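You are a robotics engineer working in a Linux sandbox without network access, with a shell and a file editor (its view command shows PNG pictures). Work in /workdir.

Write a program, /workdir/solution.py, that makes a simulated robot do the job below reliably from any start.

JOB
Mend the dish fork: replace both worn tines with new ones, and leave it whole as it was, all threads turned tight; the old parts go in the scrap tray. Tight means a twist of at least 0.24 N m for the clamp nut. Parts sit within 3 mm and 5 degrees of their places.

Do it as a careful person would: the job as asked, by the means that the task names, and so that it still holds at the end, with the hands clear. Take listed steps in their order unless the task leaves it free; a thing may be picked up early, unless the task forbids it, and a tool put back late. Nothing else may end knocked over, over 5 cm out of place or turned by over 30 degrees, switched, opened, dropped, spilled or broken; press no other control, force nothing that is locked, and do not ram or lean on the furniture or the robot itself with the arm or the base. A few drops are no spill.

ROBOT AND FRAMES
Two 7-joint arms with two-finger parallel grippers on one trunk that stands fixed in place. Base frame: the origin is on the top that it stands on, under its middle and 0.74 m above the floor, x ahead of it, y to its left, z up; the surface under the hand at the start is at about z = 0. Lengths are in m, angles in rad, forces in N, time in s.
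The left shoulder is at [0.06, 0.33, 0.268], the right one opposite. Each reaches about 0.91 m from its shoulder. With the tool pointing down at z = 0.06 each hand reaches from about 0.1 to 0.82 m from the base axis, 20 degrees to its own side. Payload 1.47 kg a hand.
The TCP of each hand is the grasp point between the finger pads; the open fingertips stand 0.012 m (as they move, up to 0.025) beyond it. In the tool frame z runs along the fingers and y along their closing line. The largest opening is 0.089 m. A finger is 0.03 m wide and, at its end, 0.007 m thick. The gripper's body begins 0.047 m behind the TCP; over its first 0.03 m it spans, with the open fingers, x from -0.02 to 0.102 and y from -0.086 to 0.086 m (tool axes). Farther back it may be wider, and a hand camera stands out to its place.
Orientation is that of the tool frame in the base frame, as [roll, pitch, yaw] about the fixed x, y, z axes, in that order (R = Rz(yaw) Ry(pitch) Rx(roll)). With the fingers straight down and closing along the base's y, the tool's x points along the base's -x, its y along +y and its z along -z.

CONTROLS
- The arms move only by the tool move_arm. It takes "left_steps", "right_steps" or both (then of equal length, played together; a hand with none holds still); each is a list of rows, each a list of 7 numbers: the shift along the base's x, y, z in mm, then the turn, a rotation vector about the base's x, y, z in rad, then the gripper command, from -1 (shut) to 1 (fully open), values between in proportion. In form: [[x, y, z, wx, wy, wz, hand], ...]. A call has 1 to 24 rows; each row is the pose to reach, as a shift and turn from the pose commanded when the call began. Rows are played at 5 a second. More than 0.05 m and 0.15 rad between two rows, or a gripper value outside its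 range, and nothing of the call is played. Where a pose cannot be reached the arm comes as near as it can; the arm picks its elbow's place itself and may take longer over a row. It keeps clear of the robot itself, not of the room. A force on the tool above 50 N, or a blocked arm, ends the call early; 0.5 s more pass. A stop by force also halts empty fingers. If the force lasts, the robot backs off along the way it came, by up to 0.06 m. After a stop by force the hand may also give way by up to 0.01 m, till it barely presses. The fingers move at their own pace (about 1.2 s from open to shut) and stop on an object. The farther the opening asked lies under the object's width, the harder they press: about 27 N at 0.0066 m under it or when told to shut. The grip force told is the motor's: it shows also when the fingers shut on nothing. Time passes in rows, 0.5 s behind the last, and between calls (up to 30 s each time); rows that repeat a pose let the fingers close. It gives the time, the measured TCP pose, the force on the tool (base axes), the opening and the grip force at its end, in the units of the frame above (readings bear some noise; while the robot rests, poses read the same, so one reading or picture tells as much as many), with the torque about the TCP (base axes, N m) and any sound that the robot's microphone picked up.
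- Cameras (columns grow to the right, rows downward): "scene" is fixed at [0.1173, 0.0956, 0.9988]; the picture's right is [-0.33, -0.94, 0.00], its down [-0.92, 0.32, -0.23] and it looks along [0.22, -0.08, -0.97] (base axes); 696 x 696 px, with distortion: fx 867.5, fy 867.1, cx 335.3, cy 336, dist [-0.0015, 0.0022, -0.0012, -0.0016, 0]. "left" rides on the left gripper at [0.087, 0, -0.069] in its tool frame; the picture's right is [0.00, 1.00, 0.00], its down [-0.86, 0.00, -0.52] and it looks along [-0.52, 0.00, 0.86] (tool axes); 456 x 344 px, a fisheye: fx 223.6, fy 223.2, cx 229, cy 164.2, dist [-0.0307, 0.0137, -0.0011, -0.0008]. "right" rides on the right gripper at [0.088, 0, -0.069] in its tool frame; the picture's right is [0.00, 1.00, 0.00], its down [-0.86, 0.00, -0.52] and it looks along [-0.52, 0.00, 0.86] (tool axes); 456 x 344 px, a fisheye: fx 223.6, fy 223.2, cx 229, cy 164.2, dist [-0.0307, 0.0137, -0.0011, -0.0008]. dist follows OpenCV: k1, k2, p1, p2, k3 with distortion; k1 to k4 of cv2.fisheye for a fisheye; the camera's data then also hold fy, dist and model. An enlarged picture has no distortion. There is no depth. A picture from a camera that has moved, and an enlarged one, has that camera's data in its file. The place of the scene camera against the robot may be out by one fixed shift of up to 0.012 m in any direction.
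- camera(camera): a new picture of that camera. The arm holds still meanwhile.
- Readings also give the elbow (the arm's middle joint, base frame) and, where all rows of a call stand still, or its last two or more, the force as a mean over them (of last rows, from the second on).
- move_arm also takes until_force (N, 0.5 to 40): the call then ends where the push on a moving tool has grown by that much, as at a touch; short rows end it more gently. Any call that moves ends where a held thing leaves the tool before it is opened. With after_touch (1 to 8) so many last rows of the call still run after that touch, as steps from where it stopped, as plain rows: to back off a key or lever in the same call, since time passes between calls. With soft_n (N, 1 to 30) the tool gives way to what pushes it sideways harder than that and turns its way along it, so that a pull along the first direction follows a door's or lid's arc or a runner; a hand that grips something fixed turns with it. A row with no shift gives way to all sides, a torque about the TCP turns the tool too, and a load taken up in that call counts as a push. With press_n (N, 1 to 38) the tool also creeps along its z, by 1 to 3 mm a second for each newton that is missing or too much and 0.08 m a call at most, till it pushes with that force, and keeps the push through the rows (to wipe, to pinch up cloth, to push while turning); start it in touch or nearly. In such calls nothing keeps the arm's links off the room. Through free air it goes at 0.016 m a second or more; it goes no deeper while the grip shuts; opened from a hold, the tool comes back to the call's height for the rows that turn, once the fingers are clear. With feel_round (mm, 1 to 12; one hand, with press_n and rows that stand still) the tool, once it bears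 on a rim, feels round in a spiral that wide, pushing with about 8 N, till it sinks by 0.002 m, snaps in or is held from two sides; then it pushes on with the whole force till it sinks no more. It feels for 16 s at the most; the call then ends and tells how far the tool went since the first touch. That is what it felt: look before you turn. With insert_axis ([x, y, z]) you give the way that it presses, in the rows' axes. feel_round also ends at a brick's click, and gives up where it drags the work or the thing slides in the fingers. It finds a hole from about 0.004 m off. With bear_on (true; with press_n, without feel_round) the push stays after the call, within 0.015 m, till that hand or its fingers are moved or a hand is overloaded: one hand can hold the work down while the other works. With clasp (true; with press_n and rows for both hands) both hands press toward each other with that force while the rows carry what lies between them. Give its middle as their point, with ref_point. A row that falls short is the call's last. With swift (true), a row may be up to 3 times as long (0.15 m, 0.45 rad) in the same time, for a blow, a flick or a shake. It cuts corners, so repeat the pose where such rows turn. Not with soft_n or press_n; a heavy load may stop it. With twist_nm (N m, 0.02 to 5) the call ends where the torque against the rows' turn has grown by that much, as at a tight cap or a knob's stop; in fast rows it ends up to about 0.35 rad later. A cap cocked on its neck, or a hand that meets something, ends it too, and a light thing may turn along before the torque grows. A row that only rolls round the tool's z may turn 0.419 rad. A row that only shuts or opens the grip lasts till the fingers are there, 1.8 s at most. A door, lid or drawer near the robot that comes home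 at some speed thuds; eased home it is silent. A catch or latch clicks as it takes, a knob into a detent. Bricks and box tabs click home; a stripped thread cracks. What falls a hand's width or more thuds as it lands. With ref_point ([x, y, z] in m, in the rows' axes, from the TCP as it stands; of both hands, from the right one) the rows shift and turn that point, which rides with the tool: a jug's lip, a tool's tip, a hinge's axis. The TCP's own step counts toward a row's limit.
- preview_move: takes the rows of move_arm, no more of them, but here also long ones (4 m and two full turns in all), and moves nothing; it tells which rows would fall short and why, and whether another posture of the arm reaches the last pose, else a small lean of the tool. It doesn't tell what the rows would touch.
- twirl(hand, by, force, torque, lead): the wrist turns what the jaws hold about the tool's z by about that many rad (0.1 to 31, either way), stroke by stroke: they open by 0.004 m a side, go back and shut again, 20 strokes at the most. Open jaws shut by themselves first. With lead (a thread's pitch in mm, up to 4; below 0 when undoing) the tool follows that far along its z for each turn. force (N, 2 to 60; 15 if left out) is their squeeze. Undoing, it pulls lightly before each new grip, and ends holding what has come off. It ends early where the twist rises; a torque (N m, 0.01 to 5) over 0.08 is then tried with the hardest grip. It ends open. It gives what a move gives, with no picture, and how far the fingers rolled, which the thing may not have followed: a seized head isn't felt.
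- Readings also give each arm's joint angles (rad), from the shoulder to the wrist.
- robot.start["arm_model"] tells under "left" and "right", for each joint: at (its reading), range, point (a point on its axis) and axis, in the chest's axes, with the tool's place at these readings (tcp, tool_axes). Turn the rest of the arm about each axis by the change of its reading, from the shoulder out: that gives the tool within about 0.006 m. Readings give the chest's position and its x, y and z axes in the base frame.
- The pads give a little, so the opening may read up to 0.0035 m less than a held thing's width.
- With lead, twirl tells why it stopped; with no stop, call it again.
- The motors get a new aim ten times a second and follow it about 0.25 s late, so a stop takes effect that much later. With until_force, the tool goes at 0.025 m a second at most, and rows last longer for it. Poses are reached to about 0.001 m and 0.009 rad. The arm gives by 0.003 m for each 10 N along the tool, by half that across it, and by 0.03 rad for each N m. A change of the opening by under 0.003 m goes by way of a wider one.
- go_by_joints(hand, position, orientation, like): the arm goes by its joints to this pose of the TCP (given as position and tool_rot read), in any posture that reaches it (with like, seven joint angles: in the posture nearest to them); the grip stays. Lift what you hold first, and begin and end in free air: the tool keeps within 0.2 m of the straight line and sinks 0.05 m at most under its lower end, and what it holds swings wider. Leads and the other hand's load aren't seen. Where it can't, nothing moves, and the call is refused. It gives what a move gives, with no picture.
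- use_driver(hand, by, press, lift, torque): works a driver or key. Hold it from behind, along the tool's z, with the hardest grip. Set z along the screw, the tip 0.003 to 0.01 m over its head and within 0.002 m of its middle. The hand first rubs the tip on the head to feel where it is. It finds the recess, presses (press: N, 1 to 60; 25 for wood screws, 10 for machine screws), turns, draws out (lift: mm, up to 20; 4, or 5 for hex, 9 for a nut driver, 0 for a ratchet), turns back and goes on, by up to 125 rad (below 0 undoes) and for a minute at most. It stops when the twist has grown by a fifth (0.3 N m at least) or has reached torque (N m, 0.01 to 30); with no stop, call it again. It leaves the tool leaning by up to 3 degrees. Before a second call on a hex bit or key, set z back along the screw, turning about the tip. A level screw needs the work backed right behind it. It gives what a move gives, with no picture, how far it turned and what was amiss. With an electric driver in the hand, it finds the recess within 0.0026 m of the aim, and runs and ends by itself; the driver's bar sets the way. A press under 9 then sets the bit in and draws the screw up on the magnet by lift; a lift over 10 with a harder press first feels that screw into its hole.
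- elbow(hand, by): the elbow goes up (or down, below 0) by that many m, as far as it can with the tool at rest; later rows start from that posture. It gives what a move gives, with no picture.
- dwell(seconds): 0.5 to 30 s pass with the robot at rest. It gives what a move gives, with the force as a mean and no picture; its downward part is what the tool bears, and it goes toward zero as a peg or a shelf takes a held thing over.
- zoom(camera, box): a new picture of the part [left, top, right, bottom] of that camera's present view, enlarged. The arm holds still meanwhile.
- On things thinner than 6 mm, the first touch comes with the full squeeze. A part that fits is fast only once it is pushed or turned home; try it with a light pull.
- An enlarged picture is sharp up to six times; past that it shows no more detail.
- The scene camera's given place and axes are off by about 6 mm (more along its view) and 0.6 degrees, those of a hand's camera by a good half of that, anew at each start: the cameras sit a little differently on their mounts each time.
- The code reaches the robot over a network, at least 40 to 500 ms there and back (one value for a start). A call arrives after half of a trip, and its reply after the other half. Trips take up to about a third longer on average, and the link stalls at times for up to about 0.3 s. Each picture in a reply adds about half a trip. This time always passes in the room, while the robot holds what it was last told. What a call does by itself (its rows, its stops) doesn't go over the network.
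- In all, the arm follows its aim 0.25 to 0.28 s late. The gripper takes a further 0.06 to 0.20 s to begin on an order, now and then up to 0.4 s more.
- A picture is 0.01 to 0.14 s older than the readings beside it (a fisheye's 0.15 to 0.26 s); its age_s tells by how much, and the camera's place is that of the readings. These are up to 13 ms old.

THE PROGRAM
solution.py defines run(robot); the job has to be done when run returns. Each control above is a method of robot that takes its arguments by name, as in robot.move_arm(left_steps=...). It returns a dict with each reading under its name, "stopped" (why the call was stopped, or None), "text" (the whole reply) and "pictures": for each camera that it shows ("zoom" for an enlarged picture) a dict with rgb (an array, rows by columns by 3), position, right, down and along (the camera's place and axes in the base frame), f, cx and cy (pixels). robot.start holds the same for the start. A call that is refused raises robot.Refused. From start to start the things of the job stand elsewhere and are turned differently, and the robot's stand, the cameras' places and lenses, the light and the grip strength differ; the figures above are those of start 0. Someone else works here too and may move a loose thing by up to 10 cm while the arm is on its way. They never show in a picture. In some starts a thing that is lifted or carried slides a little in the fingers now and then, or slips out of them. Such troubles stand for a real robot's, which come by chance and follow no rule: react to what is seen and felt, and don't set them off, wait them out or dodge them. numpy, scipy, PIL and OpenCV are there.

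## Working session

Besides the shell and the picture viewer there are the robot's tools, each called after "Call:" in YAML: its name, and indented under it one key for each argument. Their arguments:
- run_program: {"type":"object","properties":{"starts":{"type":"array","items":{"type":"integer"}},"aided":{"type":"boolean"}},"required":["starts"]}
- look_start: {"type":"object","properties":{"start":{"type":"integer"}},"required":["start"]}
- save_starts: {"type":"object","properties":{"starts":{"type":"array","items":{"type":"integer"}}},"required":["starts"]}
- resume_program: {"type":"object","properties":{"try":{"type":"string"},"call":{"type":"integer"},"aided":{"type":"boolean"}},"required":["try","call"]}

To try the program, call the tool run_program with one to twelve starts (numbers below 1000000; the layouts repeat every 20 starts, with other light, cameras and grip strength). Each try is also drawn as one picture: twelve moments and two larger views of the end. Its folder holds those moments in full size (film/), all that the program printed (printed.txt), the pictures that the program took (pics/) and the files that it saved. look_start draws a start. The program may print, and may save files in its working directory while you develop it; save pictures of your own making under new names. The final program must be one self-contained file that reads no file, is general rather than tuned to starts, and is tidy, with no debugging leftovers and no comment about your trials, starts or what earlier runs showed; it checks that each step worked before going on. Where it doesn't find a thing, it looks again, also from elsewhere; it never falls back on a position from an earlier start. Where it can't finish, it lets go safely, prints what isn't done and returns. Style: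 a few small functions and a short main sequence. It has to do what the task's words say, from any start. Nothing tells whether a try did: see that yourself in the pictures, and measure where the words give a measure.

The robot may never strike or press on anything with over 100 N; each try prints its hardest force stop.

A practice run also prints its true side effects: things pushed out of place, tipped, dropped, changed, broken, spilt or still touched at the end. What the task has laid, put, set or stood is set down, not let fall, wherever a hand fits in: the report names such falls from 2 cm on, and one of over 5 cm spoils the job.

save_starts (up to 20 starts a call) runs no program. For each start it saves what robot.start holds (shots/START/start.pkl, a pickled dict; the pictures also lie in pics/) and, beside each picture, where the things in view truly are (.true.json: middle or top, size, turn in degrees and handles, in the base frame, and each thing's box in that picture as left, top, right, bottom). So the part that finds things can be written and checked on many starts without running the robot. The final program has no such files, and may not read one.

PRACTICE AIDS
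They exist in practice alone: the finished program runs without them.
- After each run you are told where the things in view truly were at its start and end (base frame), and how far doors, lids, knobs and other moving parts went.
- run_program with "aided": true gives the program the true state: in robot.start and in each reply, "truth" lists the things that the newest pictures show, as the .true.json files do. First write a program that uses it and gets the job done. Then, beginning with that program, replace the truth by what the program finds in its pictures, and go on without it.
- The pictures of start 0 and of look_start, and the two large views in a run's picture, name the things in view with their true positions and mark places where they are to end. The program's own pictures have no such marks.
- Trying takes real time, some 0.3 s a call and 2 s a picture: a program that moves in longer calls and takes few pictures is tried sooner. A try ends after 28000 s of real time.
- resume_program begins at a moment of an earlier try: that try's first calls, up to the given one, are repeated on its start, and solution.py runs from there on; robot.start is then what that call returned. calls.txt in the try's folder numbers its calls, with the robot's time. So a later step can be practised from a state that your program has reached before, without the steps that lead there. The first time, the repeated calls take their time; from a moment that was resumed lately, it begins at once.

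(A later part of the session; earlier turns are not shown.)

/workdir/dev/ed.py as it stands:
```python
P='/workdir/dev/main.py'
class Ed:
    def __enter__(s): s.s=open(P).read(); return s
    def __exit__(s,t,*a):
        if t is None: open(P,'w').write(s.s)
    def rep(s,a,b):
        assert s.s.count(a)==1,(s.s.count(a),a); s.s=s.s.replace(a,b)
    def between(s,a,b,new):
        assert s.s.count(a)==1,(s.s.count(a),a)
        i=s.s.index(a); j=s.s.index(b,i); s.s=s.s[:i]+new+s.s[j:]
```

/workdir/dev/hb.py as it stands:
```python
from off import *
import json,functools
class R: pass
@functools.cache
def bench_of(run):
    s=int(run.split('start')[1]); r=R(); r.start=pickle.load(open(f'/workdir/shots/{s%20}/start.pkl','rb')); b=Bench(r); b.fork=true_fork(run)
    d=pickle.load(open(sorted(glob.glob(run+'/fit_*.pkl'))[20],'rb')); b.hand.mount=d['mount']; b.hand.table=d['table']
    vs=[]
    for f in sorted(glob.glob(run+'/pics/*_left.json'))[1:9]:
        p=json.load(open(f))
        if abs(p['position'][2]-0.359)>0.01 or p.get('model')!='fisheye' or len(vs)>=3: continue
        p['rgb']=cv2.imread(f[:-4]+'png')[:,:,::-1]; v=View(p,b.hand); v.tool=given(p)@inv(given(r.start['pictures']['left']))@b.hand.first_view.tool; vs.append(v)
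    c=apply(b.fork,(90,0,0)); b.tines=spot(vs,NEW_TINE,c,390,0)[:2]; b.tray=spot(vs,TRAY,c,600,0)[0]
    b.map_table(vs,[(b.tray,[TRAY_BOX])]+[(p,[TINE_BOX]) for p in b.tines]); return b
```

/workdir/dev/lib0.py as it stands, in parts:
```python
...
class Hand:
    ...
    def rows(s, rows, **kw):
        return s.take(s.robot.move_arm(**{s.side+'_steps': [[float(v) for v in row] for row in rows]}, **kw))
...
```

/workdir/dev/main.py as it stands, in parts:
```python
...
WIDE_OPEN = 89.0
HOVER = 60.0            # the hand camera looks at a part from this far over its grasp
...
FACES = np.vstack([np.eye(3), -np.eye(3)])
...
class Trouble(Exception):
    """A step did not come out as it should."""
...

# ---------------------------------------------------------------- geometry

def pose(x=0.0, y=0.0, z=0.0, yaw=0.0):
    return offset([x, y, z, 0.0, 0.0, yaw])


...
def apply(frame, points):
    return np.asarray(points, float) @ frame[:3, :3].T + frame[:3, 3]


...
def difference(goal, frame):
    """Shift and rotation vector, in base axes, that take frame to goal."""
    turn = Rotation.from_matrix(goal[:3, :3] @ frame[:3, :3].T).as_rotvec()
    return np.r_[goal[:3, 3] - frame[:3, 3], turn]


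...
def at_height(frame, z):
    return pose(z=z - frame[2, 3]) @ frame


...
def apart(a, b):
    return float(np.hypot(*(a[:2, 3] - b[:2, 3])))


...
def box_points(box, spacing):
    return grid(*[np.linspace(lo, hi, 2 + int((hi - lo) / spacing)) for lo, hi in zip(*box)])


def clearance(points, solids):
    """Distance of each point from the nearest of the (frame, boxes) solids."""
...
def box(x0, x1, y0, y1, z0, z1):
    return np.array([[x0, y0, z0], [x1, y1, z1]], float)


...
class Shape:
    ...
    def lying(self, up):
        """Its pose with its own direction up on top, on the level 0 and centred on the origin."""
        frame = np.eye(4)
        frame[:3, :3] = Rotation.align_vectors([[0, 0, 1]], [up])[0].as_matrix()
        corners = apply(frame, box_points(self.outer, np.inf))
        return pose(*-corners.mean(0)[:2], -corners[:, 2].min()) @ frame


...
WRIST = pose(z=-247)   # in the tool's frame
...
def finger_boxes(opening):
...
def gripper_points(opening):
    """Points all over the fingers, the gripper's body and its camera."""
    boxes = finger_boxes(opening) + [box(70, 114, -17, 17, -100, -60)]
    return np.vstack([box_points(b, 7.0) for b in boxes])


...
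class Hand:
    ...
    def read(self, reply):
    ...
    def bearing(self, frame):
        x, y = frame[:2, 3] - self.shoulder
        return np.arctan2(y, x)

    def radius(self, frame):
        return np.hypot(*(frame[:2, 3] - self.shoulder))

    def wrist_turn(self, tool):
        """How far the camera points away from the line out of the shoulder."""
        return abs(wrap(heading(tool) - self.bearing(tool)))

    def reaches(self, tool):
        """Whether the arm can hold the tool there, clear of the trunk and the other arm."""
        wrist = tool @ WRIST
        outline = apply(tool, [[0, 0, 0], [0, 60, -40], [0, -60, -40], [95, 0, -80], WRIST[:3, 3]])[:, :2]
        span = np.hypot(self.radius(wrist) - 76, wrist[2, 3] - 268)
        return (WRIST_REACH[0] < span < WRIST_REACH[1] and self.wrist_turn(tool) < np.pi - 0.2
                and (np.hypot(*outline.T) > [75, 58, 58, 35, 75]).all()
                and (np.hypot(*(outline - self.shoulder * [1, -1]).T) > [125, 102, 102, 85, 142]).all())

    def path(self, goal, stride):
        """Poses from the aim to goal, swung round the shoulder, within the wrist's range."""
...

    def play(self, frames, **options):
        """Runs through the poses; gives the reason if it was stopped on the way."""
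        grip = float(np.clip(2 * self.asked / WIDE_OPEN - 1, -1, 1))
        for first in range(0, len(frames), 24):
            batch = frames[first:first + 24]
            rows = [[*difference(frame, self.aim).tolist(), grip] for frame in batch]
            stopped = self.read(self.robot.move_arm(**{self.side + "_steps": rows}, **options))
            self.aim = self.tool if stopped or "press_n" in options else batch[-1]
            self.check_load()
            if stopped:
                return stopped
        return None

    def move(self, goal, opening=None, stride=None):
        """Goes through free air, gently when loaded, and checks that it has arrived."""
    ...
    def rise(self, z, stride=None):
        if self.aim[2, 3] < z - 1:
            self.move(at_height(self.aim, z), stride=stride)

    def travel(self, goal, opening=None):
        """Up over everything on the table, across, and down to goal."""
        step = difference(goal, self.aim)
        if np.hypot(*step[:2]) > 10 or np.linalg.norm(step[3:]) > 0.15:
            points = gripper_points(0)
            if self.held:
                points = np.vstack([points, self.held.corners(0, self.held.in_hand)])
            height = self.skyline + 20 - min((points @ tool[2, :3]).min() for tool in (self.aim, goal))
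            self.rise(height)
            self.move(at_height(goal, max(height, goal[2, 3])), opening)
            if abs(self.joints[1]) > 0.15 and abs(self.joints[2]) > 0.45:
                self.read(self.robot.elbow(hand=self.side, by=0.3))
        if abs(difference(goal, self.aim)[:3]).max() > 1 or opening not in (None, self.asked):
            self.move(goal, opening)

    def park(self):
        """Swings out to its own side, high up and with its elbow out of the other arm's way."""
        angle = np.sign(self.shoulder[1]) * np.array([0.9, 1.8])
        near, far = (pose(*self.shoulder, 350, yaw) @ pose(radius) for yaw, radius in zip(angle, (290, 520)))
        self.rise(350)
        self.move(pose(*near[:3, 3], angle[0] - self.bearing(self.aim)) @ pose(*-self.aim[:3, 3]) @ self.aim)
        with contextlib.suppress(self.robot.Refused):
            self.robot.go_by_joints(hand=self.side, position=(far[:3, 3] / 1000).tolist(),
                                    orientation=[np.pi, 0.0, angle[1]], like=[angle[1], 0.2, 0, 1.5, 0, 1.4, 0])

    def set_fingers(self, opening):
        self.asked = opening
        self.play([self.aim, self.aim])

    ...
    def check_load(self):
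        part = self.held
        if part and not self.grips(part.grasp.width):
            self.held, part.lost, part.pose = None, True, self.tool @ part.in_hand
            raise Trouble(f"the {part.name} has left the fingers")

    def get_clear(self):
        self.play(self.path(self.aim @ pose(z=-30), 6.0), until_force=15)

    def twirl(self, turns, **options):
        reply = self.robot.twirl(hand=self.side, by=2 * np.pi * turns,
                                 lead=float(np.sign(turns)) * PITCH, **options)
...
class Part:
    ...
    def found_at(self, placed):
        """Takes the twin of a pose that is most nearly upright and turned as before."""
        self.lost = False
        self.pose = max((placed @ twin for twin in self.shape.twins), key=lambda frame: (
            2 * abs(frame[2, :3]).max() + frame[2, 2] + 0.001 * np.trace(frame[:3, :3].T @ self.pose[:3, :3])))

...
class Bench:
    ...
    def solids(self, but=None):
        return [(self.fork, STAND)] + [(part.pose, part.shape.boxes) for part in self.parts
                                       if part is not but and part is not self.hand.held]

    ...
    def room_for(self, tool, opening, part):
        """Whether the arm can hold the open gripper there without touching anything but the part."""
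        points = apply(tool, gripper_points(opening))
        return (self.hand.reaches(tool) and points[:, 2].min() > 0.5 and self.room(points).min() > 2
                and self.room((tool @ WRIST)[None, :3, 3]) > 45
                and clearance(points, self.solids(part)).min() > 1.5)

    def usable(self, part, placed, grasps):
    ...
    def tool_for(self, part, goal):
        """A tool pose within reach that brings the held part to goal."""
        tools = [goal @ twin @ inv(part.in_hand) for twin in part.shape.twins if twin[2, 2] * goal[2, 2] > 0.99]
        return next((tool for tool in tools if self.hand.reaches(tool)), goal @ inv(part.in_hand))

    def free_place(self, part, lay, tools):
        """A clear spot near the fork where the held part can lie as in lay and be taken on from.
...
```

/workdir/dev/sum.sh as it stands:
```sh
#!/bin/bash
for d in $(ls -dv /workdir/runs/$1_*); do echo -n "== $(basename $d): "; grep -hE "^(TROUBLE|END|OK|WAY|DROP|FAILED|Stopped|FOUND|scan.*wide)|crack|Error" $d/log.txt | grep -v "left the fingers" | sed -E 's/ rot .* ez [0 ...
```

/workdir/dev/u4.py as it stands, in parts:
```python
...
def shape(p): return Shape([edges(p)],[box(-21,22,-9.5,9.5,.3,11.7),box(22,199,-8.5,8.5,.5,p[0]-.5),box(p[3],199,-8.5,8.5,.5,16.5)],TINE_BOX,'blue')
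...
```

```bash
cd /workdir; dev/sum.sh 021 60 | cut -c1-900; grep -h "go_b" runs/021_*/log.txt | cut -c1-170; awk '/^turn_over/{p=1;n++} /^search/{p=0} p&&n<3' runs/021_start3/log.txt | sed -E 's/ Tz [-0-9.]+//' | cut -c1-230
```

```text
== 021_start0: F 15 [390 77 9] tilt 0 s0.83 true 0 e1|FAILED no swing grasp|F 18 [390 78 10] tilt 0 s0.90 true 0 e1|DROP|F 21 [183 -110 9] tilt 0 s0.79 true 0 e1|ok|DROP|T 24 left hand did not arrive (None)|FAILED left hand did not arrive (None)|END 252 real 413|
== 021_start3: WAY|F 15 [176 -122 6] tilt 179 s0.83 true 179 e0|WAY|F 18 [416 -228 8] tilt 0 s0.88 true 0 e1|ok|DROP|F 21 [125 -103 8] tilt 0 s0.76 true 0 e1|ok|DROP|F 24 [123 -101 8] tilt 0 s0.85 true 0 e1|ok|END 445 real 661|
== 021_start5: FAILED no swing grasp|F 15 [397 177 8] tilt 0 s0.92 true 0 e1|DROP|F 18 [442 0 6] tilt 179 s0.79 true 179 e0|WAY|F 22 [443 3 6] tilt 178 s0.85 true 179 e0|WAY|T 29 left hand did not arrive (None)|T 30 left hand did not arrive (None)|F 31 [176 78 6] tilt 179 s0.87 true 179 e1|WAY|WAY|F 40 [176 0 8] tilt 0 s0.84 true 0 e1|ok|DROP|T 43 left hand did not arrive (None)|FAILED left hand did not arrive (None)|T 44 left hand did not arrive (None)|END 484 real 743|
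== 021_start7: FAILED no swing grasp|F 15 [160 37 8] tilt 0 s0.88 true 0 e1|DROP|F 18 [144 79 6] tilt 179 s0.81 true 179 e0|T 19 left hand did not arrive (None)|T 20 left hand did not arrive (None)|F 21 [144 79 6] tilt 178 s0.80 true 179 e0|WAY|T 28 left hand did not arrive (None)|T 29 left hand did not arrive (None)|F 30 [175 59 7] tilt 178 s0.81 true 179 e1|WAY|T 37 left hand did not arrive (None)|T 38 left hand did not arrive (None)|F 39 [174 62 6] tilt 179 s0.86 true 179 e1|WAY|T 46 left hand did not arrive (None)|T 47 left hand did not arrive (None)|FAILED left hand did not arrive (None)|END 484 real 735|
== 021_start8: FAILED no swing grasp|F 13 [375 275 8] tilt 0 s0.90 true 0 e1|DROP|F 16 [233 74 11] tilt 17 s0.76 true 17 e1|ok|DROP|F 19 [469 42 11] tilt 90 s0.72 true 90 e1|WAY|WAY|T 30 new tine stopped 12 mm short|F 35 [282 -56 8] tilt 0 s0.96 true 0 e1|ok|END 390 real 631|
== 021_start13: WAY|F 15 [175 -16 6] tilt 179 s0.83 true 179 e1|WAY|WAY|F 24 [396 163 8] tilt 0 s0.94 true 0 e1|T 27 fingers met something on way to new tine|F 28 [384 95 8] tilt 0 s0.90 true 0 e1|ok|T 31 left hand did not arrive (stopped in row 5 (left hand):|FAILED left hand did not arrive (stopped in row 5 (left hand|END 374 real 594|
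    #2 7s go_b r [ -58.3 -836.6  350.1] rot 0.004 0.000 -1.801 o 88.7 g 0 F [0.3, 0.8, -0.5] Tz -0.01 q [-1.8, 0.2, -0.0, 1.5, 0.0, 1.5, -0.0] ez 0.55 {'position': [-0.05
    #3 10s go_b r [ -57.6 -836.   350.3] rot 0.002 -0.002 -1.796 o 89.0 g 0 F [0.1, -0.4, -1.1] Tz 0.04 q [-1.8, 0.1, -0.0, 1.5, 0.0, 1.5, -0.0] ez 0.55 {'position': [-0.
    #3 9s go_b r [ -58.8 -836.8  350. ] rot -0.002 0.000 -1.798 o 88.7 g 0 F [0.3, 0.5, 0.5] Tz -0.01 q [-1.8, 0.2, -0.0, 1.5, 0.0, 1.5, -0.0] ez 0.55 {'position': [-0.05
    #4 12s go_b r [ -58.3 -836.4  349.3] rot 0.006 0.002 -1.800 o 88.5 g 0 F [0.0, 0.9, 0.0] Tz 0.02 q [-1.8, 0.2, -0.0, 1.5, 0.0, 1.5, -0.0] ez 0.55 {'position': [-0.058
    #3 9s go_b r [ -58.3 -836.5  349.8] rot -0.002 0.006 -1.799 o 88.9 g 0 F [0.0, -0.1, -0.5] Tz 0.03 q [-1.7, 0.2, -0.1, 1.5, 0.0, 1.5, -0.0] ez 0.55 {'position': [-0.0
    #4 11s go_b r [ -58.8 -836.9  350.6] rot 0.001 -0.002 -1.805 o 88.9 g 0 F [0.2, 0.6, 0.2] Tz 0.02 q [-1.8, 0.2, -0.0, 1.5, 0.0, 1.5, 0.0] ez 0.55 {'position': [-0.058
turn_over new tine [sim 105 real 168]
    #42 109s move l [364.3 128.9 305.9] rot 0.005 -0.899 -1.550 o 20.1 g 28 F [0.7, 0.2, -1.0] q [0.4, -0.6, -0.2, 2.6, 0.9, 1.1, -1.7] ez 0.54  
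    #43 115s move l [289.5 -72.9 306.5] rot 0.001 0.255 0.372 o 20.1 g 28 F [-0.8, 0.3, 0.3] q [-0.7, -0.2, 1.5, 1.8, 0.4, 1.5, 1.1] ez 0.56  
    #44 119s move l [ 176.4 -182.   306.8] rot -0.000 0.977 1.574 o 20.1 g 28 F [0.5, 0.1, -0.6] q [-0.0, -0.8, 1.1, 2.4, 1.8, 0.8, 1.7] ez 0.48  
    #45 120s elbo l [ 176.1 -181.8  306.5] rot -0.002 0.977 1.572 o 20.1 g 28 F [0.0, -0.3, -0.5] q [0.7, -0.3, 0.7, 2.4, 1.6, 0.3, 1.6] ez 0.56 {'by': 0.3} ['left hand out of reach, approached as far as the arm can: row 1']
    #46 122s move l [ 174.9 -183.2  226.5] rot 0.000 0.978 1.574 o 20.1 g 28 F [0.5, -0.4, -0.8] q [0.6, -0.1, 0.8, 2.4, 2.1, 0.2, 1.0] ez 0.56  
    #47 127s move l [ 176.6 -182.2  192.6] rot -0.002 0.981 1.572 o 20.1 g 28 F [0.3, 0.5, 0.3] q [0.6, -0.0, 0.8, 2.4, 2.3, 0.2, 0.7] ez 0.56 {'until_force': 3.0} ['stopped in row 20 (left hand): the force on the tool changed']
    #48 133s move l [176.7 -57.1 140.4] rot 0.003 0.502 1.571 o 20.1 g 28 F [0.1, 0.5, 1.0] q [0.6, -0.4, 0.8, 2.7, 1.1, 0.4, 1.9] ez 0.56 {'until_force': 25} 
    #49 139s move l [176.4 -15.5  27.5] rot 0.000 -0.007 1.573 o 19.4 g 28 F [0.0, -1.6, -0.8] q [0.2, 0.2, 1.0, 2.6, -0.3, 0.5, 3.1] ez 0.55 {'until_force': 25} 
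    #50 141s move l [176.4 -15.5  27.5] rot 0.000 -0.009 1.573 o 31.0 g 0 F [0.1, 0.4, -0.3] q [0.2, 0.2, 1.0, 2.6, -0.3, 0.5, 3.1] ez 0.55  
    #51 143s move l [176.2 -14.5  87.7] rot 0.000 -0.007 1.573 o 31.0 g 0 F [0.4, -1.0, -0.2] q [0.2, -0.2, 1.1, 2.6, 0.3, 0.7, 2.6] ez 0.56  
turn_over new tine [sim 200 real 319]
    #70 204s move l [178.2 -25.8 307.4] rot -0.011 -0.876 -1.564 o 20.1 g 28 F [-0.7, 0.7, -0.6] q [1.1, -0.9, 0.1, 2.9, 0.8, 0.5, -1.0] ez 0.49  
    #71 210s move l [ 308.9 -205.8  308. ] rot -0.004 0.265 0.365 o 20.1 g 28 F [1.3, 0.1, -0.7] q [0.4, 0.6, 1.0, 1.2, -0.3, 1.5, 1.7] ez 0.49  
    #72 214s move l [ 415.6 -302.5  306.9] rot 0.001 0.976 1.567 o 20.1 g 28 F [0.2, 0.7, -0.7] q [0.2, 0.6, 1.0, 1.7, 0.2, 0.2, 2.3] ez 0.49  
    #73 216s elbo l [ 415.4 -302.5  307.3] rot 0.004 0.977 1.574 o 20.1 g 28 F [0.8, -0.3, 0.1] q [0.6, 0.5, 0.5, 1.6, 0.8, 0.4, 1.8] ez 0.51 {'by': 0.3} ['left hand out of reach, approached as far as the arm can: row 1']
    #74 218s move l [ 415.9 -301.5  225. ] rot 0.006 0.976 1.576 o 20.1 g 28 F [-0.1, -0.8, 0.3] q [0.5, 0.6, 0.7, 1.7, 1.0, 0.2, 1.6] ez 0.49  
    #75 223s move l [ 415.3 -303.   190.1] rot -0.001 0.982 1.571 o 20.1 g 28 F [0.4, -0.5, -0.3] q [0.5, 0.7, 0.7, 1.7, 1.0, 0.2, 1.5] ez 0.47 {'until_force': 3.0} ['stopped in row 21 (left hand): the force on the tool changed']
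    #76 229s move l [ 416.2 -177.   136.8] rot -0.000 0.503 1.576 o 20.1 g 28 F [0.8, -0.9, 1.3] q [0.7, 0.4, 0.2, 2.0, 0.5, 0.5, 2.0] ez 0.52 {'until_force': 25} 
    #77 235s move l [ 416.4 -134.1   29. ] rot -0.002 0.002 1.576 o 20.1 g 27 F [0.0, 0.7, 2.7] q [1.0, 0.6, -0.1, 1.7, 0.0, 0.8, 2.5] ez 0.47 {'until_force': 25} 
    #78 236s move l [ 415.7 -133.5   28. ] rot 0.003 -0.004 1.578 o 31.2 g 0 F [-0.7, 0.0, 0.4] q [1.0, 0.6, -0.1, 1.7, 0.0, 0.8, 2.5] ez 0.47  
    #79 238s move l [ 417.3 -133.7   88.4] rot 0.003 -0.004 1.578 o 31.2 g 0 F [-0.6, -0.5, -0.5] q [1.0, 0.5, -0.1, 1.7, 0.0, 0.9, 2.5] ez 0.49  
```

```bash
cd /workdir/runs; f(){ grep -B$3 -E "^TROUBLE $2 " 021_start$1/log.txt | sed -E 's/ Tz [-0-9.]+//; s/ F \[[^]]*\]//; s/ +/ /g' | cut -c1-260; echo; }; f 13 31 3; f 5 29 3; f 5 30 3; f 7 19 3; f 7 20 3; f 7 28 3; f 0 24 3; f 13 27 6; f 8 30 8
```

```text
 #139 348s move l [139.7 6.2 141.3] rot -0.990 0.005 -1.573 o 20.1 g 27 q [0.4, 0.2, 0.5, 2.3, 0.6, 1.4, -1.0] ez 0.55 
 #140 349s elbo l [139.8 6.2 141.3] rot -0.990 0.005 -1.573 o 20.1 g 28 q [0.4, 0.2, 0.5, 2.3, 0.6, 1.4, -1.0] ez 0.55 {'by': 0.3} ['left hand out of reach, approached as far as the arm can: row 1']
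 #141 351s move l [134.6 3. 65.3] rot -0.906 -0.003 -1.595 o 20.1 g 28 q [0.4, 0.3, 0.5, 2.3, 0.6, 1.2, -1.1] ez 0.53 ['stops so far: 1, the hardest at 70 N', 'stopped in row 5 (left hand): the force on the tool passed its limit at 70 N (the readings are from 
TROUBLE 31 the left hand did not arrive (stopped in row 5 (left hand): the force on the tool passed its limit at 70 N (the readings are from after the stop); the commanded pose is now the measured one)

 #102 279s move l [175.1 28.9 141. ] rot 0.006 0.005 1.569 o 30.8 g 0 q [1.0, -0.4, 0.2, 2.7, 0.1, 0.8, 2.7] ez 0.56 
 #103 282s move l [176.4 -64.5 139. ] rot -0.001 -0.897 1.561 o 30.8 g 0 q [1.2, 0.7, 0.2, 1.5, -0.3, 1.9, 3.1] ez 0.47 
 #104 283s move l [176.3 -64.3 138.1] rot 0.001 -0.897 1.559 o 30.8 g 0 q [1.2, 0.7, 0.2, 1.5, -0.3, 1.9, 3.1] ez 0.47 ['left hand out of reach, approached as far as the arm can: row 1 (row 1: the arm would meet the other arm; short by 0.021 m and 0.0 rad)']
TROUBLE 29 the left hand did not arrive (None)

search new tine [sim 285 real 466]
 #108 290s move l [166.7 12.8 168.6] rot -0.002 -0.356 -0.998 o 88.7 g 0 q [1.5, -0.6, -0.3, 2.9, -0.5, 0.6, 0.6] ez 0.53 
 #109 295s move l [158.9 63.6 189.6] rot 0.004 0.000 -2.711 o 88.7 g 0 q [2.0, -0.8, -0.7, 2.7, -0.5, 1.2, -1.0] ez 0.50 
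TROUBLE 30 the left hand did not arrive (None)

FOUND 18 [144. 79. 6.] tilt 179 s0.81 true 179 e0
 #63 193s move l [153.5 -45. 163.5] rot 0.004 -0.634 0.506 o 30.8 g 0 q [-0.1, -0.4, 1.7, 2.2, -0.2, 1.2, 2.1] ez 0.54 
 #64 197s move l [150.8 -60.4 146.5] rot 0.016 -0.859 1.349 o 30.8 g 0 q [-1.3, -0.6, 2.7, 1.6, -0.1, 1.8, 2.7] ez 0.49 ['left hand out of reach, approached as far as the arm can: row 9 (row 9: the arm would meet the other arm; short by 0.002 m and 0.052 rad)'
TROUBLE 19 the left hand did not arrive (None)

search new tine [sim 199 real 344]
 #68 205s move l [162.9 27.2 173.6] rot 0.002 -0.330 -1.216 o 88.9 g 0 q [-1.0, 1.1, 2.3, 2.8, -1.0, 1.0, 0.8] ez 0.44 
 #69 208s move l [164.4 83. 189.7] rot -0.002 0.002 -2.820 o 88.9 g 0 q [-0.7, 1.3, 2.2, 2.7, -0.9, 1.6, -0.8] ez 0.37 
TROUBLE 20 the left hand did not arrive (None)

 fit 27 NEW_TINE (174.6,-30.6,17.0 yaw 89.8 up [ 0. 0. -1.]) share 0.49 d [-1.33 -1.68 0. -0. 0. -0.16] cpu 0.4
 #104 288s move l [173.7 61. 142. ] rot -0.006 0.000 1.574 o 31.3 g 0 q [-1.6, 0.5, 2.8, 2.8, -0.3, 0.9, 3.0] ez 0.54 
 #105 290s move l [177.6 -74.5 140.7] rot 0.002 -0.847 1.569 o 31.3 g 0 q [-1.3, -0.7, 2.5, 1.5, 0.1, 1.9, 2.7] ez 0.46 ['left hand out of reach, approached as far as the arm can: row 7 (row 7: the arm would meet the other arm; short by 0.01 m and 0.052 rad)']
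TROUBLE 28 the left hand did not arrive (None)

 #94 247s move l [ 156.2 -104.3 97.4] rot 0.861 0.000 -1.567 o 80.4 g 0 q [2.0, 0.3, -0.3, 2.3, -1.0, 1.0, 0.8] ez 0.54 
DROP
 #95 250s move l [ 119.6 -104.3 130.4] rot 0.861 -0.002 -1.569 o 80.4 g 0 q [0.6, 0.9, 1.5, 2.2, -1.5, 1.9, 1.1] ez 0.44 ["left hand out of reach, approached as far as the arm can: row 2 (row 2: the arm would meet the robot's body; short by 0.01 m and 0.0 rad)
TROUBLE 24 the left hand did not arrive (None)

 #110 289s move l [396.6 143.7 86.1] rot 0.008 -0.002 -1.583 o 33.2 g 0 q [0.3, -0.0, 0.3, 2.5, 0.0, 0.6, -1.1] ez 0.56 
 #111 290s move l [393.9 145.2 48. ] rot 0.002 0.000 -1.577 o 33.2 g 0 q [0.3, 0.1, 0.2, 2.6, -0.0, 0.5, -1.0] ez 0.56 
 #112 292s move l [395.5 143.5 47.1] rot 0.004 0.000 -1.577 o 33.2 g 0 q [0.3, 0.1, 0.2, 2.6, -0.0, 0.5, -1.0] ez 0.56 
 #113 292s move l [395.3 143.6 47. ] rot 0.002 0.000 -1.577 o 33.2 g 0 q [0.3, 0.1, 0.2, 2.6, -0.0, 0.5, -1.0] ez 0.56 
 #114 294s move l [395.6 144.5 46.9] rot 0.002 0.000 -1.577 o 33.2 g 0 q [0.3, 0.1, 0.2, 2.6, -0.0, 0.5, -1.0] ez 0.55 
 #115 295s move l [396.4 144.4 35. ] rot 0.002 0.000 -1.577 o 33.2 g 0 q [0.3, 0.1, 0.2, 2.6, -0.1, 0.5, -1.0] ez 0.55 {'until_force': 5} ['stopped in row 6 (left hand): the force on the tool changed ']
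TROUBLE 27 the fingers met something on the way to the new tine

 fit 28 NEW_TINE (181.0,-4.7,32.8 yaw 90.4 up [ 0.01 -0.69 0.73]) share 0.86 d [-1.08 3.91 -1.56 0.42 -0. 0.41] cpu 0.2
 fit 29 NEW_TINE (181.0,-3.9,32.8 yaw 90.5 up [ 0.01 -0.69 0.73]) share 0.89 d [-1.14 4.69 -1.54 0.32 0.12 0.48] cpu 0.4
 #118 305s move l [199.7 76. 42.5] rot -0.775 0.007 -1.564 o 11.1 g 20 q [1.6, 0.4, -0.9, 2.4, 0.8, 1.3, -1.4] ez 0.53 
 #119 306s move l [199.3 75.4 42.8] rot -0.779 0.005 -1.567 o 11.1 g 20 q [1.6, 0.4, -0.9, 2.4, 0.8, 1.3, -1.4] ez 0.53 
 #120 308s move l [199.5 75.5 42.7] rot -0.779 0.009 -1.571 o 11.1 g 20 q [1.6, 0.4, -0.9, 2.4, 0.8, 1.3, -1.4] ez 0.52 
 #121 309s move l [199.8 75.3 42.4] rot -0.775 0.009 -1.569 o 11.1 g 20 q [1.6, 0.4, -0.9, 2.4, 0.8, 1.3, -1.4] ez 0.52 
 #122 310s move l [199.8 75.2 42.7] rot -0.777 0.004 -1.571 o 11.1 g 20 q [1.6, 0.4, -0.9, 2.4, 0.8, 1.3, -1.4] ez 0.52 
 #123 311s move l [199.8 75.2 42.6] rot -0.774 0.004 -1.573 o 11.1 g 20 q [1.6, 0.4, -0.9, 2.4, 0.8, 1.3, -1.4] ez 0.53 {'until_force': 4.0} ['stopped in row 1 (left hand): the force on the tool changed ']
TROUBLE 30 the new tine stopped 12 mm short of its place
```

```bash
cd /workdir/runs; grep -B22 -A12 -E "^TROUBLE 30 " 021_start8/log.txt | sed -E 's/ Tz [-0-9.]+//; s/ q \[[^]]*\] ez [0-9.]+//; s/ +/ /g' | cut -c1-170 | grep -v "#12[012]"; grep -h -m2 "out of reach" 021_start5/log.txt | sed 's/.*ez//' ; python -c "
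import cv2,numpy as np
a=[cv2.imread('021_start8/trouble_030_%s.jpg'%c) for c in ('left','scene')]+[cv2.imread('021_start8/fit_029.jpg')]
cv2.imwrite('../tmp/u.png',np.hstack([cv2.resize(i,None,fx=420/i.shape[0],fy=420/i.shape[0]) for i in a]))"
```

```text
 #107 286s elbo l [178.6 75.9 138.4] rot -0.002 -0.004 -1.571 o 17.5 g 0 F [0.2, -0.1, 0.2] {'by': 0.3} ['left hand out of reach, approached as far as the arm can: row 1'
 #108 287s move l [178. 76.1 96.9] rot -0.002 -0.004 -1.571 o 17.5 g 0 F [-0.4, 0.5, 0.1] 
 fit 26 NEW_TINE (184.6,-13.0,10.0 yaw 90.4 up [ 0. -1. 0.]) share 0.75 d [-0.39 0.29 0. 0. -0. 0.01] cpu 0.3
 fit 27 NEW_TINE (170.7,165.0,10.0 yaw -88.7 up [ 0. -1. 0.]) share 0.45 d [ 3.82 0.44 0. -0. 0. 0.92] cpu 0.3
close_on new tine [sim 287 real 472]
 #110 290s move l [178. 75.7 77.8] rot 0.006 0.000 -1.562 o 17.5 g 0 F [0.3, -0.2, 1.0] 
 #111 293s move l [178. 75.8 36.7] rot 0.006 0.002 -1.562 o 17.5 g 0 F [0.5, -0.4, 0.1] {'until_force': 5} 
 #112 294s move l [178. 76. 37.1] rot 0.006 0.000 -1.562 o 11.1 g 20 F [-0.4, 0.1, 0.2] 
WAY new tine up [ 0. -1. 0.] to [ 0. -0.7 0.7] tool [-0. -0. -1.]
 #113 297s move l [178. 75.6 65. ] rot 0.006 0.000 -1.560 o 11.1 g 20 F [-0.2, -0.1, 0.0] 
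set_down new tine [sim 297 real 483]
 #114 299s move l [178.2 75.7 151.3] rot 0.006 0.002 -1.562 o 11.1 g 20 F [0.0, -0.3, -0.6] 
 #115 301s move l [197.3 80.1 151.4] rot -0.808 0.004 -1.567 o 11.1 g 20 F [-1.3, -0.8, -0.7] 
 #116 303s move l [197.6 80.4 57.5] rot -0.807 0.003 -1.569 o 11.1 g 20 F [0.1, -0.6, -0.6] 
 fit 28 NEW_TINE (181.0,-4.7,32.8 yaw 90.4 up [ 0.01 -0.69 0.73]) share 0.86 d [-1.08 3.91 -1.56 0.42 -0. 0.41] cpu 0.2
 fit 29 NEW_TINE (181.0,-3.9,32.8 yaw 90.5 up [ 0.01 -0.69 0.73]) share 0.89 d [-1.14 4.69 -1.54 0.32 0.12 0.48] cpu 0.4
 #118 305s move l [199.7 76. 42.5] rot -0.775 0.007 -1.564 o 11.1 g 20 F [-1.6, 1.8, 11.0] 
 #119 306s move l [199.3 75.4 42.8] rot -0.779 0.005 -1.567 o 11.1 g 20 F [-9.8, 1.9, 25.4] 
 #123 311s move l [199.8 75.2 42.6] rot -0.774 0.004 -1.573 o 11.1 g 20 F [0.3, -0.3, -0.5] {'until_force': 4.0} ['stopped in row 1 (left hand): the force on the tool cha
TROUBLE 30 the new tine stopped 12 mm short of its place
 #126 313s move l [221.1 75.4 64.2] rot -0.779 0.002 -1.573 o 11.1 g 20 F [0.0, 0.0, -0.4] {'until_force': 15} 
set_down new tine [sim 313 real 518]
 #127 315s move l [220.1 75.3 146.1] rot -0.780 0.001 -1.572 o 11.1 g 20 F [0.0, 0.7, -0.6] 
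 #128 318s move l [299.6 -63.3 147.3] rot -0.812 -0.005 -1.576 o 11.1 g 20 F [0.9, 0.1, -0.2] 
 #129 319s elbo l [298.8 -63.5 147.5] rot -0.810 -0.005 -1.576 o 11.1 g 20 F [0.4, -0.7, -0.5] {'by': 0.3} ['left hand out of reach, approached as far as the arm can: row
 #130 321s move l [298.2 -63.8 59.3] rot -0.812 -0.005 -1.576 o 11.1 g 20 F [-0.6, -0.2, -1.2] 
 fit 31 NEW_TINE (281.2,-157.1,35.7 yaw 90.0 up [ 0. -0.68 0.73]) share 0.88 d [ 0.28 -8.16 0.31 0. -0. 0. ] cpu 0.3
 fit 32 NEW_TINE (281.6,-180.8,36.2 yaw 88.6 up [ 0.03 -0.68 0.73]) share 0.85 d [ 0.72 -31.83 0.81 1.59 -0.01 -1.36] cpu 0.5
 #132 323s move l [297.9 -55.5 39.7] rot -0.805 -0.012 -1.578 o 11.1 g 20 F [-0.6, -0.1, -0.1] 
 #133 324s move l [299.3 -55.6 39.9] rot -0.805 -0.012 -1.578 o 11.1 g 20 F [-0.1, 0.0, -1.7] 
 #134 326s move l [299.3 -55.6 39.6] rot -0.810 -0.004 -1.578 o 11.1 g 20 F [0.3, -0.5, -1.0] 
 #135 328s move l [300.1 -56.1 29.7] rot -0.810 -0.005 -1.578 o 11.1 g 19 F [-0.6, -0.2, 0.2] {'until_force': 4.0} ['stopped in row 7 (left hand): the force on the tool c
 0.55 {'by': 0.3} ['left hand out of reach, approached as far as the arm can: row 1']
 0.53 {'by': 0.3} ['left hand out of reach, approached as far as the arm can: row 1']
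```

View /workdir/tmp/u.png

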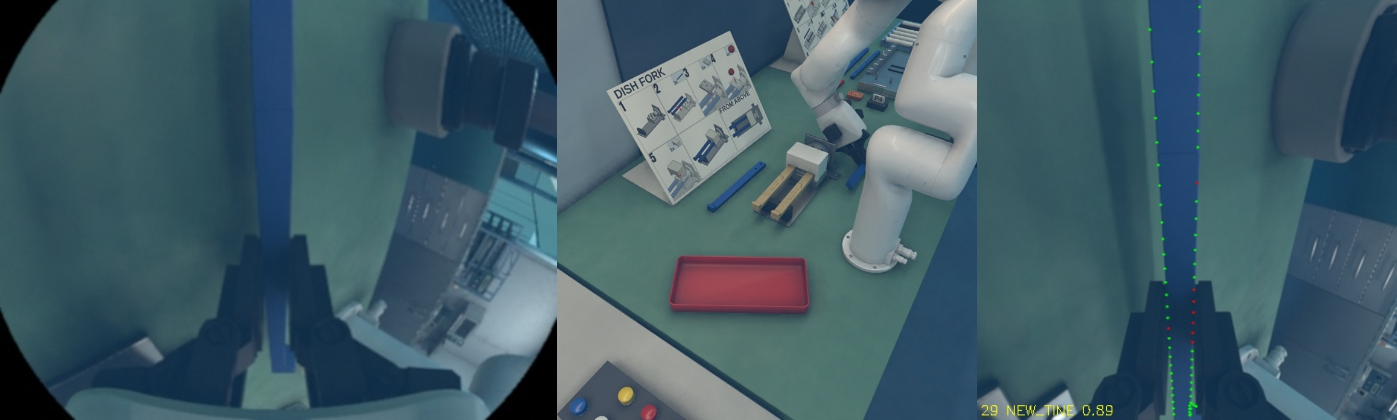

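```bash
cd /workdir; grep -rhoE "(left|right) hand (would|can|reach)[^.;(]{0,60}" runs/*/printed.txt | sed -E 's/[0-9]+/N/g' | cut -c1-70 | sort | uniq -c | sort -rn | head -5; grep -l preview dev/*.py; grep -rh -iE "preview|all rows|every row" runs/0{0,1}*/printed.txt | cut -c1-200 | head -5; for r in 014 017 019; do cat runs/${r}_*/log.txt | grep -E "(move|twir) l" | sed -E 's/.* q \[([^]]*)\].*/\1/' | awk -F', ' '{a=($3<0?-$3:$3); b=($5<0?-$5:$5); c=($7<0?-$7:$7); if(a>1.0)n1++; if(a>1.3)n2++; if(a>1.5)n3++; if(b>1.5)n4++; if(c>=3.0)n5++} END{print NR,n1+0,n2+0,n3+0,n4+0,n5+0}'; done
```

```text
      1 left hand would fall short: row N, N, N, N 
      1 left hand would fall short: row N 
      1 left hand would fall short': 'row N 
dev/e6.py
dev/e8.py
dev/e9.py
{'stopped': None, 'text': 'every row is in reach', 'every row is in reach': '', 'pictures': {}}
{'stopped': None, 'text': 'every row is in reach', 'every row is in reach': '', 'pictures': {}}
2043 13 0 0 0 33
393 5 0 0 0 9
1766 18 2 0 14 24
```

```bash
cd /workdir/dev; python - <<'E'
from ed import *
with Ed() as e:
    e.between('    """Points all over the fingers, the gripper','# ------------------------------------','''    """Points all over the fingers, the gripper's body and its camera, and more thinly over the wrist."""
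    boxes = finger_boxes(opening) + [box(70, 114, -17, 17, -100, -60)]
    return np.vstack([box_points(b, 7.0) for b in boxes] + [box_points(box(-52, 52, -55, 55, -290, -80), 16.0)])


''')
    e.between('    def play(self, frames, **options):','            self.aim = self.tool if stopped or','''    def rows(self, frames):
        grip = float(np.clip(2 * self.asked / WIDE_OPEN - 1, -1, 1))
        return {self.side + "_steps": [[*difference(frame, self.aim).tolist(), grip] for frame in frames]}

    def can_lean(self, tool):
        """Whether the arm's joints can follow all the way to a pose with the tool leaning."""
        hover = tool @ pose(z=-HOVER)
        frames = [at_height(frame, max(frame[2, 3], 150)) for frame in self.path(hover, 35.0)]
        frames = frames[::-1 - len(frames) // 22][::-1] + [hover, tool]
        return "fall short" not in self.robot.preview_move(**self.rows(frames))["text"]

    def play(self, frames, **options):
        """Runs through the poses; gives the reason if it was stopped on the way."""
        for first in range(0, len(frames), 24):
            batch = frames[first:first + 24]
            stopped = self.read(self.robot.move_arm(**self.rows(batch), **options))
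''')
    e.rep('''            self.aim = self.tool
            raise Trouble(f"the {self.side} hand did not arrive''','''            self.play(self.path(self.tool, 35.0))
            raise Trouble(f"the {self.side} hand did not arrive''')
    e.rep('''            self.rise(height)
            self.move(at_height(goal, max(height''','''            self.rise(height)
            self.unwind()
            self.move(at_height(goal, max(height''')
    e.between('    def park(self):','    def set_fingers','''    def stretch(self, bearing, radius):
        """Goes by its joints to the plain posture with the elbow up, high over the table."""
        place = pose(*self.shoulder, 350, bearing) @ pose(radius)
        joints = [-np.sign(self.shoulder[1]) * bearing, 0, 0, 1.7, 0, 1.4, 0]
        with contextlib.suppress(self.robot.Refused):
            self.read(self.robot.go_by_joints(hand=self.side, position=(place[:3, 3] / 1000).tolist(),
                                              orientation=[np.pi, 0.0, bearing], like=joints))
            self.aim = self.tool
        self.check_load()

    def unwind(self):
        """Puts right an upper arm that has rolled far round."""
        if abs(self.joints[2]) > 1.45:
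            self.rise(350)
            self.stretch(np.clip(self.bearing(self.aim), -1.0, 0.5), 400)

    def park(self):
        """Swings out to its own side, with its elbow out of the other arm's way."""
        side = np.sign(self.shoulder[1])
        goal = pose(yaw=0.9 * side - self.bearing(self.aim)) @ self.aim
        goal[:3, 3] = apply(pose(*self.shoulder, 350, 0.9 * side), (290, 0, 0))
        self.rise(350)
        self.move(goal)
        self.stretch(1.8 * side, 520)

''')
    e.rep('''until_force=15)

    def twirl''','''until_force=15)
        self.unwind()

    def twirl''')
    e.rep('''                and self.room((tool @ WRIST)[None, :3, 3]) > 45
                and clearance(points, self.solids(part)).min() > 1.5)''','''                and clearance(points, self.solids(part)).min() > 1.5
                and (tool[2, 2] < -0.98 or self.hand.can_lean(tool)))''')
    e.rep('''        span = np.hypot(self.radius(wrist) - 76, wrist[2, 3] - 268)
''','''        span, lean = np.hypot(self.radius(wrist) - 76, wrist[2, 3] - 268), np.hypot(*tool[:2, 2])
''')
    e.rep('> [125, 102, 102, 85, 142]).all())','> [125, 102, 102, 85, 142 + 90 * lean]).all())')
    e.rep('self.wrist_turn(tool) < np.pi - 0.2','self.wrist_turn(tool) < np.pi - 0.2 - 0.3 * lean')
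E
cat mc.py; grep -n "def free_place" -A24 main.py
```

```text
from hb import *
import time,collections
rng=np.random.default_rng(1); tot=collections.Counter()
def take(b,p):
    g=b.choose_grasp(p); p.grasp=g; p.in_hand=inv(g.tool); b.hand.held=p; return g
def put(b,p):
    goal=b.free_place(p); p.found_at(b.tool_for(p,goal)@p.in_hand); b.hand.held=None
    if p.grasp.lay is not None: p.found_at(goal@inv(p.grasp.lay)@p.shape.lying(face_up(p.grasp.lay)))
for run in sys.argv[2:]:
    b=bench_of('../runs/'+run); f=b.fork
    b.find_fork=b.measure_fork=b.spare.park=lambda:None; b.survey=lambda:(b.tines,b.tray)
    plan(b); hood,nut,plate,w1,w2,n1,n2,tray=b.parts; t0=time.time()
    for p in (hood,nut,plate): take(b,p); put(b,p)
    print(run,[(p.middle[:2].round().tolist(),round(b.hand.radius(p.pose))) for p in (hood,nut,plate)],'%.0fs'%(time.time()-t0),flush=True)
    for k in range(int(sys.argv[1])):
        p=[hood,nut,plate,n1][k%4]; keep=p.pose
        ups={hood:[2,0,0,1,5],nut:[2,5,0],plate:[2],n1:[2,2,1]}[p]
        while True:
            up=FACES[rng.choice(ups)]; s=rng.random(); c=s*p.middle[:2]+(1-s)*(apply(f,(89,0,0))[:2] if p is n1 else f[:2,3])+rng.normal(size=2)*45
            T=pose(*c,0,rng.uniform(-np.pi,np.pi) if p is not n1 else heading(f)+rng.normal()*0.5)@p.shape.lying(up); pts=apply(T,box_points(p.shape.outer,8))
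            if clearance(pts,b.solids(p)+[(tray.pose,[TRAY_BOX])]).min()>1 and b.room(pts*[1,1,0]).min()>0: break
        p.found_at(T); n=0
        try:
            while take(b,p).lay is not None and n<6: put(b,p); n+=1
            tot[p.name,'ok' if n<6 else 'loop']+=1
        except Trouble as e:
            tot[p.name,'fail']+=1; print('   ',e,'step',n,'up',face_up(p.pose),p.middle.round(),'rel',apply(inv(f),p.middle).round(),'yaw %.0f'%np.degrees(heading(T@inv(p.shape.lying(up)))),'gap %.0f'%clearance(pts,b.solids(p)).min(),flush=True)
        b.hand.held=None; p.pose=keep
print(sorted(tot.items()))
1010:    def free_place(self, part, lay, tools):
1011-        """A clear spot near the fork where the held part can lie as in lay and be taken on from.
1012-
1013-        tools(goal) gives the poses of the tool that need room when it is set down at goal.
1014-        """
1015-        flat = part.shape.lying(face_up(lay))
1016-        outline, onward = apply(flat, box_points(part.shape.outer, 15.0)) * [1, 1, 0], part.ways(flat)[0]
1017-        things = [(self.fork, STAND), *self.bad_places] + [
1018-            (other.pose, [other.shape.outer]) for other in self.parts if other is not part]
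1019-        shifts = grid(*[np.arange(-300, 301, 20)] * 2)
1020-        for gap, turn in itertools.product((38, 15), np.pi / 4 * np.array([0, 2, -2, 4, 1, -1, 3, -3])):
1021-            places = []
1022-            for place in (pose(x, y) @ self.fork @ pose(yaw=turn) for x, y in shifts):
1023-                room, radius = self.room(apply(place, outline)).min(), self.hand.radius(place)
1024-                if room > gap - 10 and radius > 275:
1025-                    places.append((apart(place, self.fork) - 2.5 * min(room, 95) + 2 * max(radius, 520), place))
1026-            for _, place in sorted(places, key=lambda pair: pair[0]):
1027-                if (clearance(apply(place, outline + [0, 0, 3]), things).min() > gap
1028-                        and all(self.room_for(tool, part.grasp.opening, part) for tool in tools(place @ lay))
1029-                        and any(self.usable(part, place @ flat, onward))):
1030-                    return place @ lay
1031-        raise Trouble(f"no room to set down the {part.name}")
1032-
1033-    # ---- handling
1034-
```

```bash
cd /workdir/dev; python - <<'E'
from ed import *
with Ed() as e:
    e.rep('''                    places.append((apart(place, self.fork) - 2.5 * min(room, 95) + 2 * max(radius, 520), place))''','''                    places.append((apart(place, self.fork) - 2.5 * min(room, 95) + 2 * max(radius, 520)
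                                   - 1.5 * min(self.spare.radius(place), 280), place))''')
s=open('mc.py').read()
s=s.replace("    goal=b.free_place(p); p","""    if p.grasp.end_over: p.found_at(b.free_place(p,p.shape.lying(FACES[2]),lambda g:[])); b.hand.held=None; return
    goal=b.free_place(p,p.shape.lying(FACES[2]) if p.grasp.lay is None else p.grasp.lay,lambda g:[b.tool_for(p,g)]); p""").replace("n1:[2,2,1]","n1:[2,2,1,5]").replace("for run in sys.argv","Hand.can_lean=lambda s,t:True\nfor run in sys.argv")
open('mc.py','w').write(s)
s=open('hb.py').read().replace("fit_*.pkl'))[20]","fit_*.pkl'))[12]"); open('hb.py','w').write(s)
E
(OMP_NUM_THREADS=1 timeout 550 python mc.py 12 019_start{0,2,5,6,7,8} 014_start17 > ../tmp/a.txt 2>&1 & OMP_NUM_THREADS=1 timeout 550 python mc.py 12 019_start{3,9,10,13,14,16} 017_start4 > ../tmp/b.txt 2>&1; wait); cat ../tmp/a.txt ../tmp/b.txt | sed -E 's/\.0//g; s/  +/ /g' | cut -c1-330
```

```text
019_start0 [([156, -80], 421), ([176, 20], 331), ([276, 140], 288)] 2s
 no room to grasp the nut step 0 up [-0. -0. -1.] [200. -86. 9.] rel [14. 96. 9.] yaw 139 gap 4
019_start2 [([156, -60], 402), ([416, -40], 513), ([156, 40], 305)] 2s
 no room to grasp the clamp plate step 0 up [0. 0. 1.] [175. -36. 5.] rel [ 64. 121. 5.] yaw -29 gap 12
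019_start5 [([296, -80], 473), ([176, -20], 369), ([136, 60], 280)] 1s
019_start6 [([156, -80], 421), ([176, 20], 331), ([136, -180], 516)] 2s
 no room to grasp the clamp plate step 0 up [0. 0. 1.] [ 106. -211. 5.] rel [-111. 190. 5.] yaw 166 gap 66
 no room to grasp the nut step 0 up [0. 0. 1.] [217. -77. 9.] rel [23. 79. 9.] yaw 163 gap 4
 no room to grasp the clamp plate step 0 up [0. 0. 1.] [164. -84. 5.] rel [ 16. 132. 5.] yaw 37 gap 12
019_start7 [([356, 240], 309), ([436, -20], 514), ([276, -160], 535)] 2s
019_start8 [([296, 20], 390), ([176, 80], 276), ([336, 460], 305)] 1s
 no room to grasp the clamp plate step 0 up [0. 0. 1.] [298. 422. 5.] rel [222. -2. 5.] yaw 156 gap 9
Traceback (most recent call last):
 File "/workdir/dev/mc.py", line 12, in <module>
 b=bench_of('../runs/'+run); f=b.fork
 File "/workdir/dev/hb.py", line 7, in bench_of
 d=pickle.load(open(sorted(glob.glob(run+'/fit_*.pkl'))[12],'rb')); b.hand.mount=d['mount']; b.hand.table=d['table']
 ~^^^^^^^^^
KeyError: 'mount'
019_start3 [([156, -80], 421), ([176, 20], 331), ([276, 140], 288)] 2s
 no room to grasp the nut step 0 up [-0. -0. -1.] [200. -86. 9.] rel [14. 96. 9.] yaw 139 gap 4
019_start9 [([436, -30], 521), ([176, -50], 397), ([436, 70], 457)] 2s
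 no room to grasp the clamp plate step 0 up [0. 0. 1.] [396. -2. 5.] rel [ 48. -100. 5.] yaw -85 gap 11
019_start10 [([136, -140], 476), ([296, 140], 303), ([336, -260], 651)] 2s
019_start13 [([156, 40], 305), ([156, -60], 402), ([276, -160], 535)] 1s
019_start14 [([296, -80], 473), ([176, -20], 369), ([336, 340], 276)] 2s
019_start16 [([296, -80], 473), ([176, -20], 369), ([336, 340], 276)] 1s
 no room to grasp the clamp plate step 0 up [0. 0. 1.] [352. 314. 5.] rel [214. -56. 5.] yaw 9 gap 4
017_start4 [([296, -80], 473), ([196, -40], 394), ([136, 60], 280)] 2s
 no room to grasp the nut step 0 up [0. 1. 0.] [318. -22. 16.] rel [-122. -22. 16.] yaw 151 gap 5
 no room to grasp the nut step 0 up [-0. -1. -0.] [187. 58. 16.] rel [-42. 109. 16.] yaw 8 gap 2
[(('clamp plate', 'fail'), 2), (('clamp plate', 'ok'), 19), (('hood', 'ok'), 21), (('new tine', 'ok'), 21), (('nut', 'fail'), 3), (('nut', 'ok'), 18)]
```

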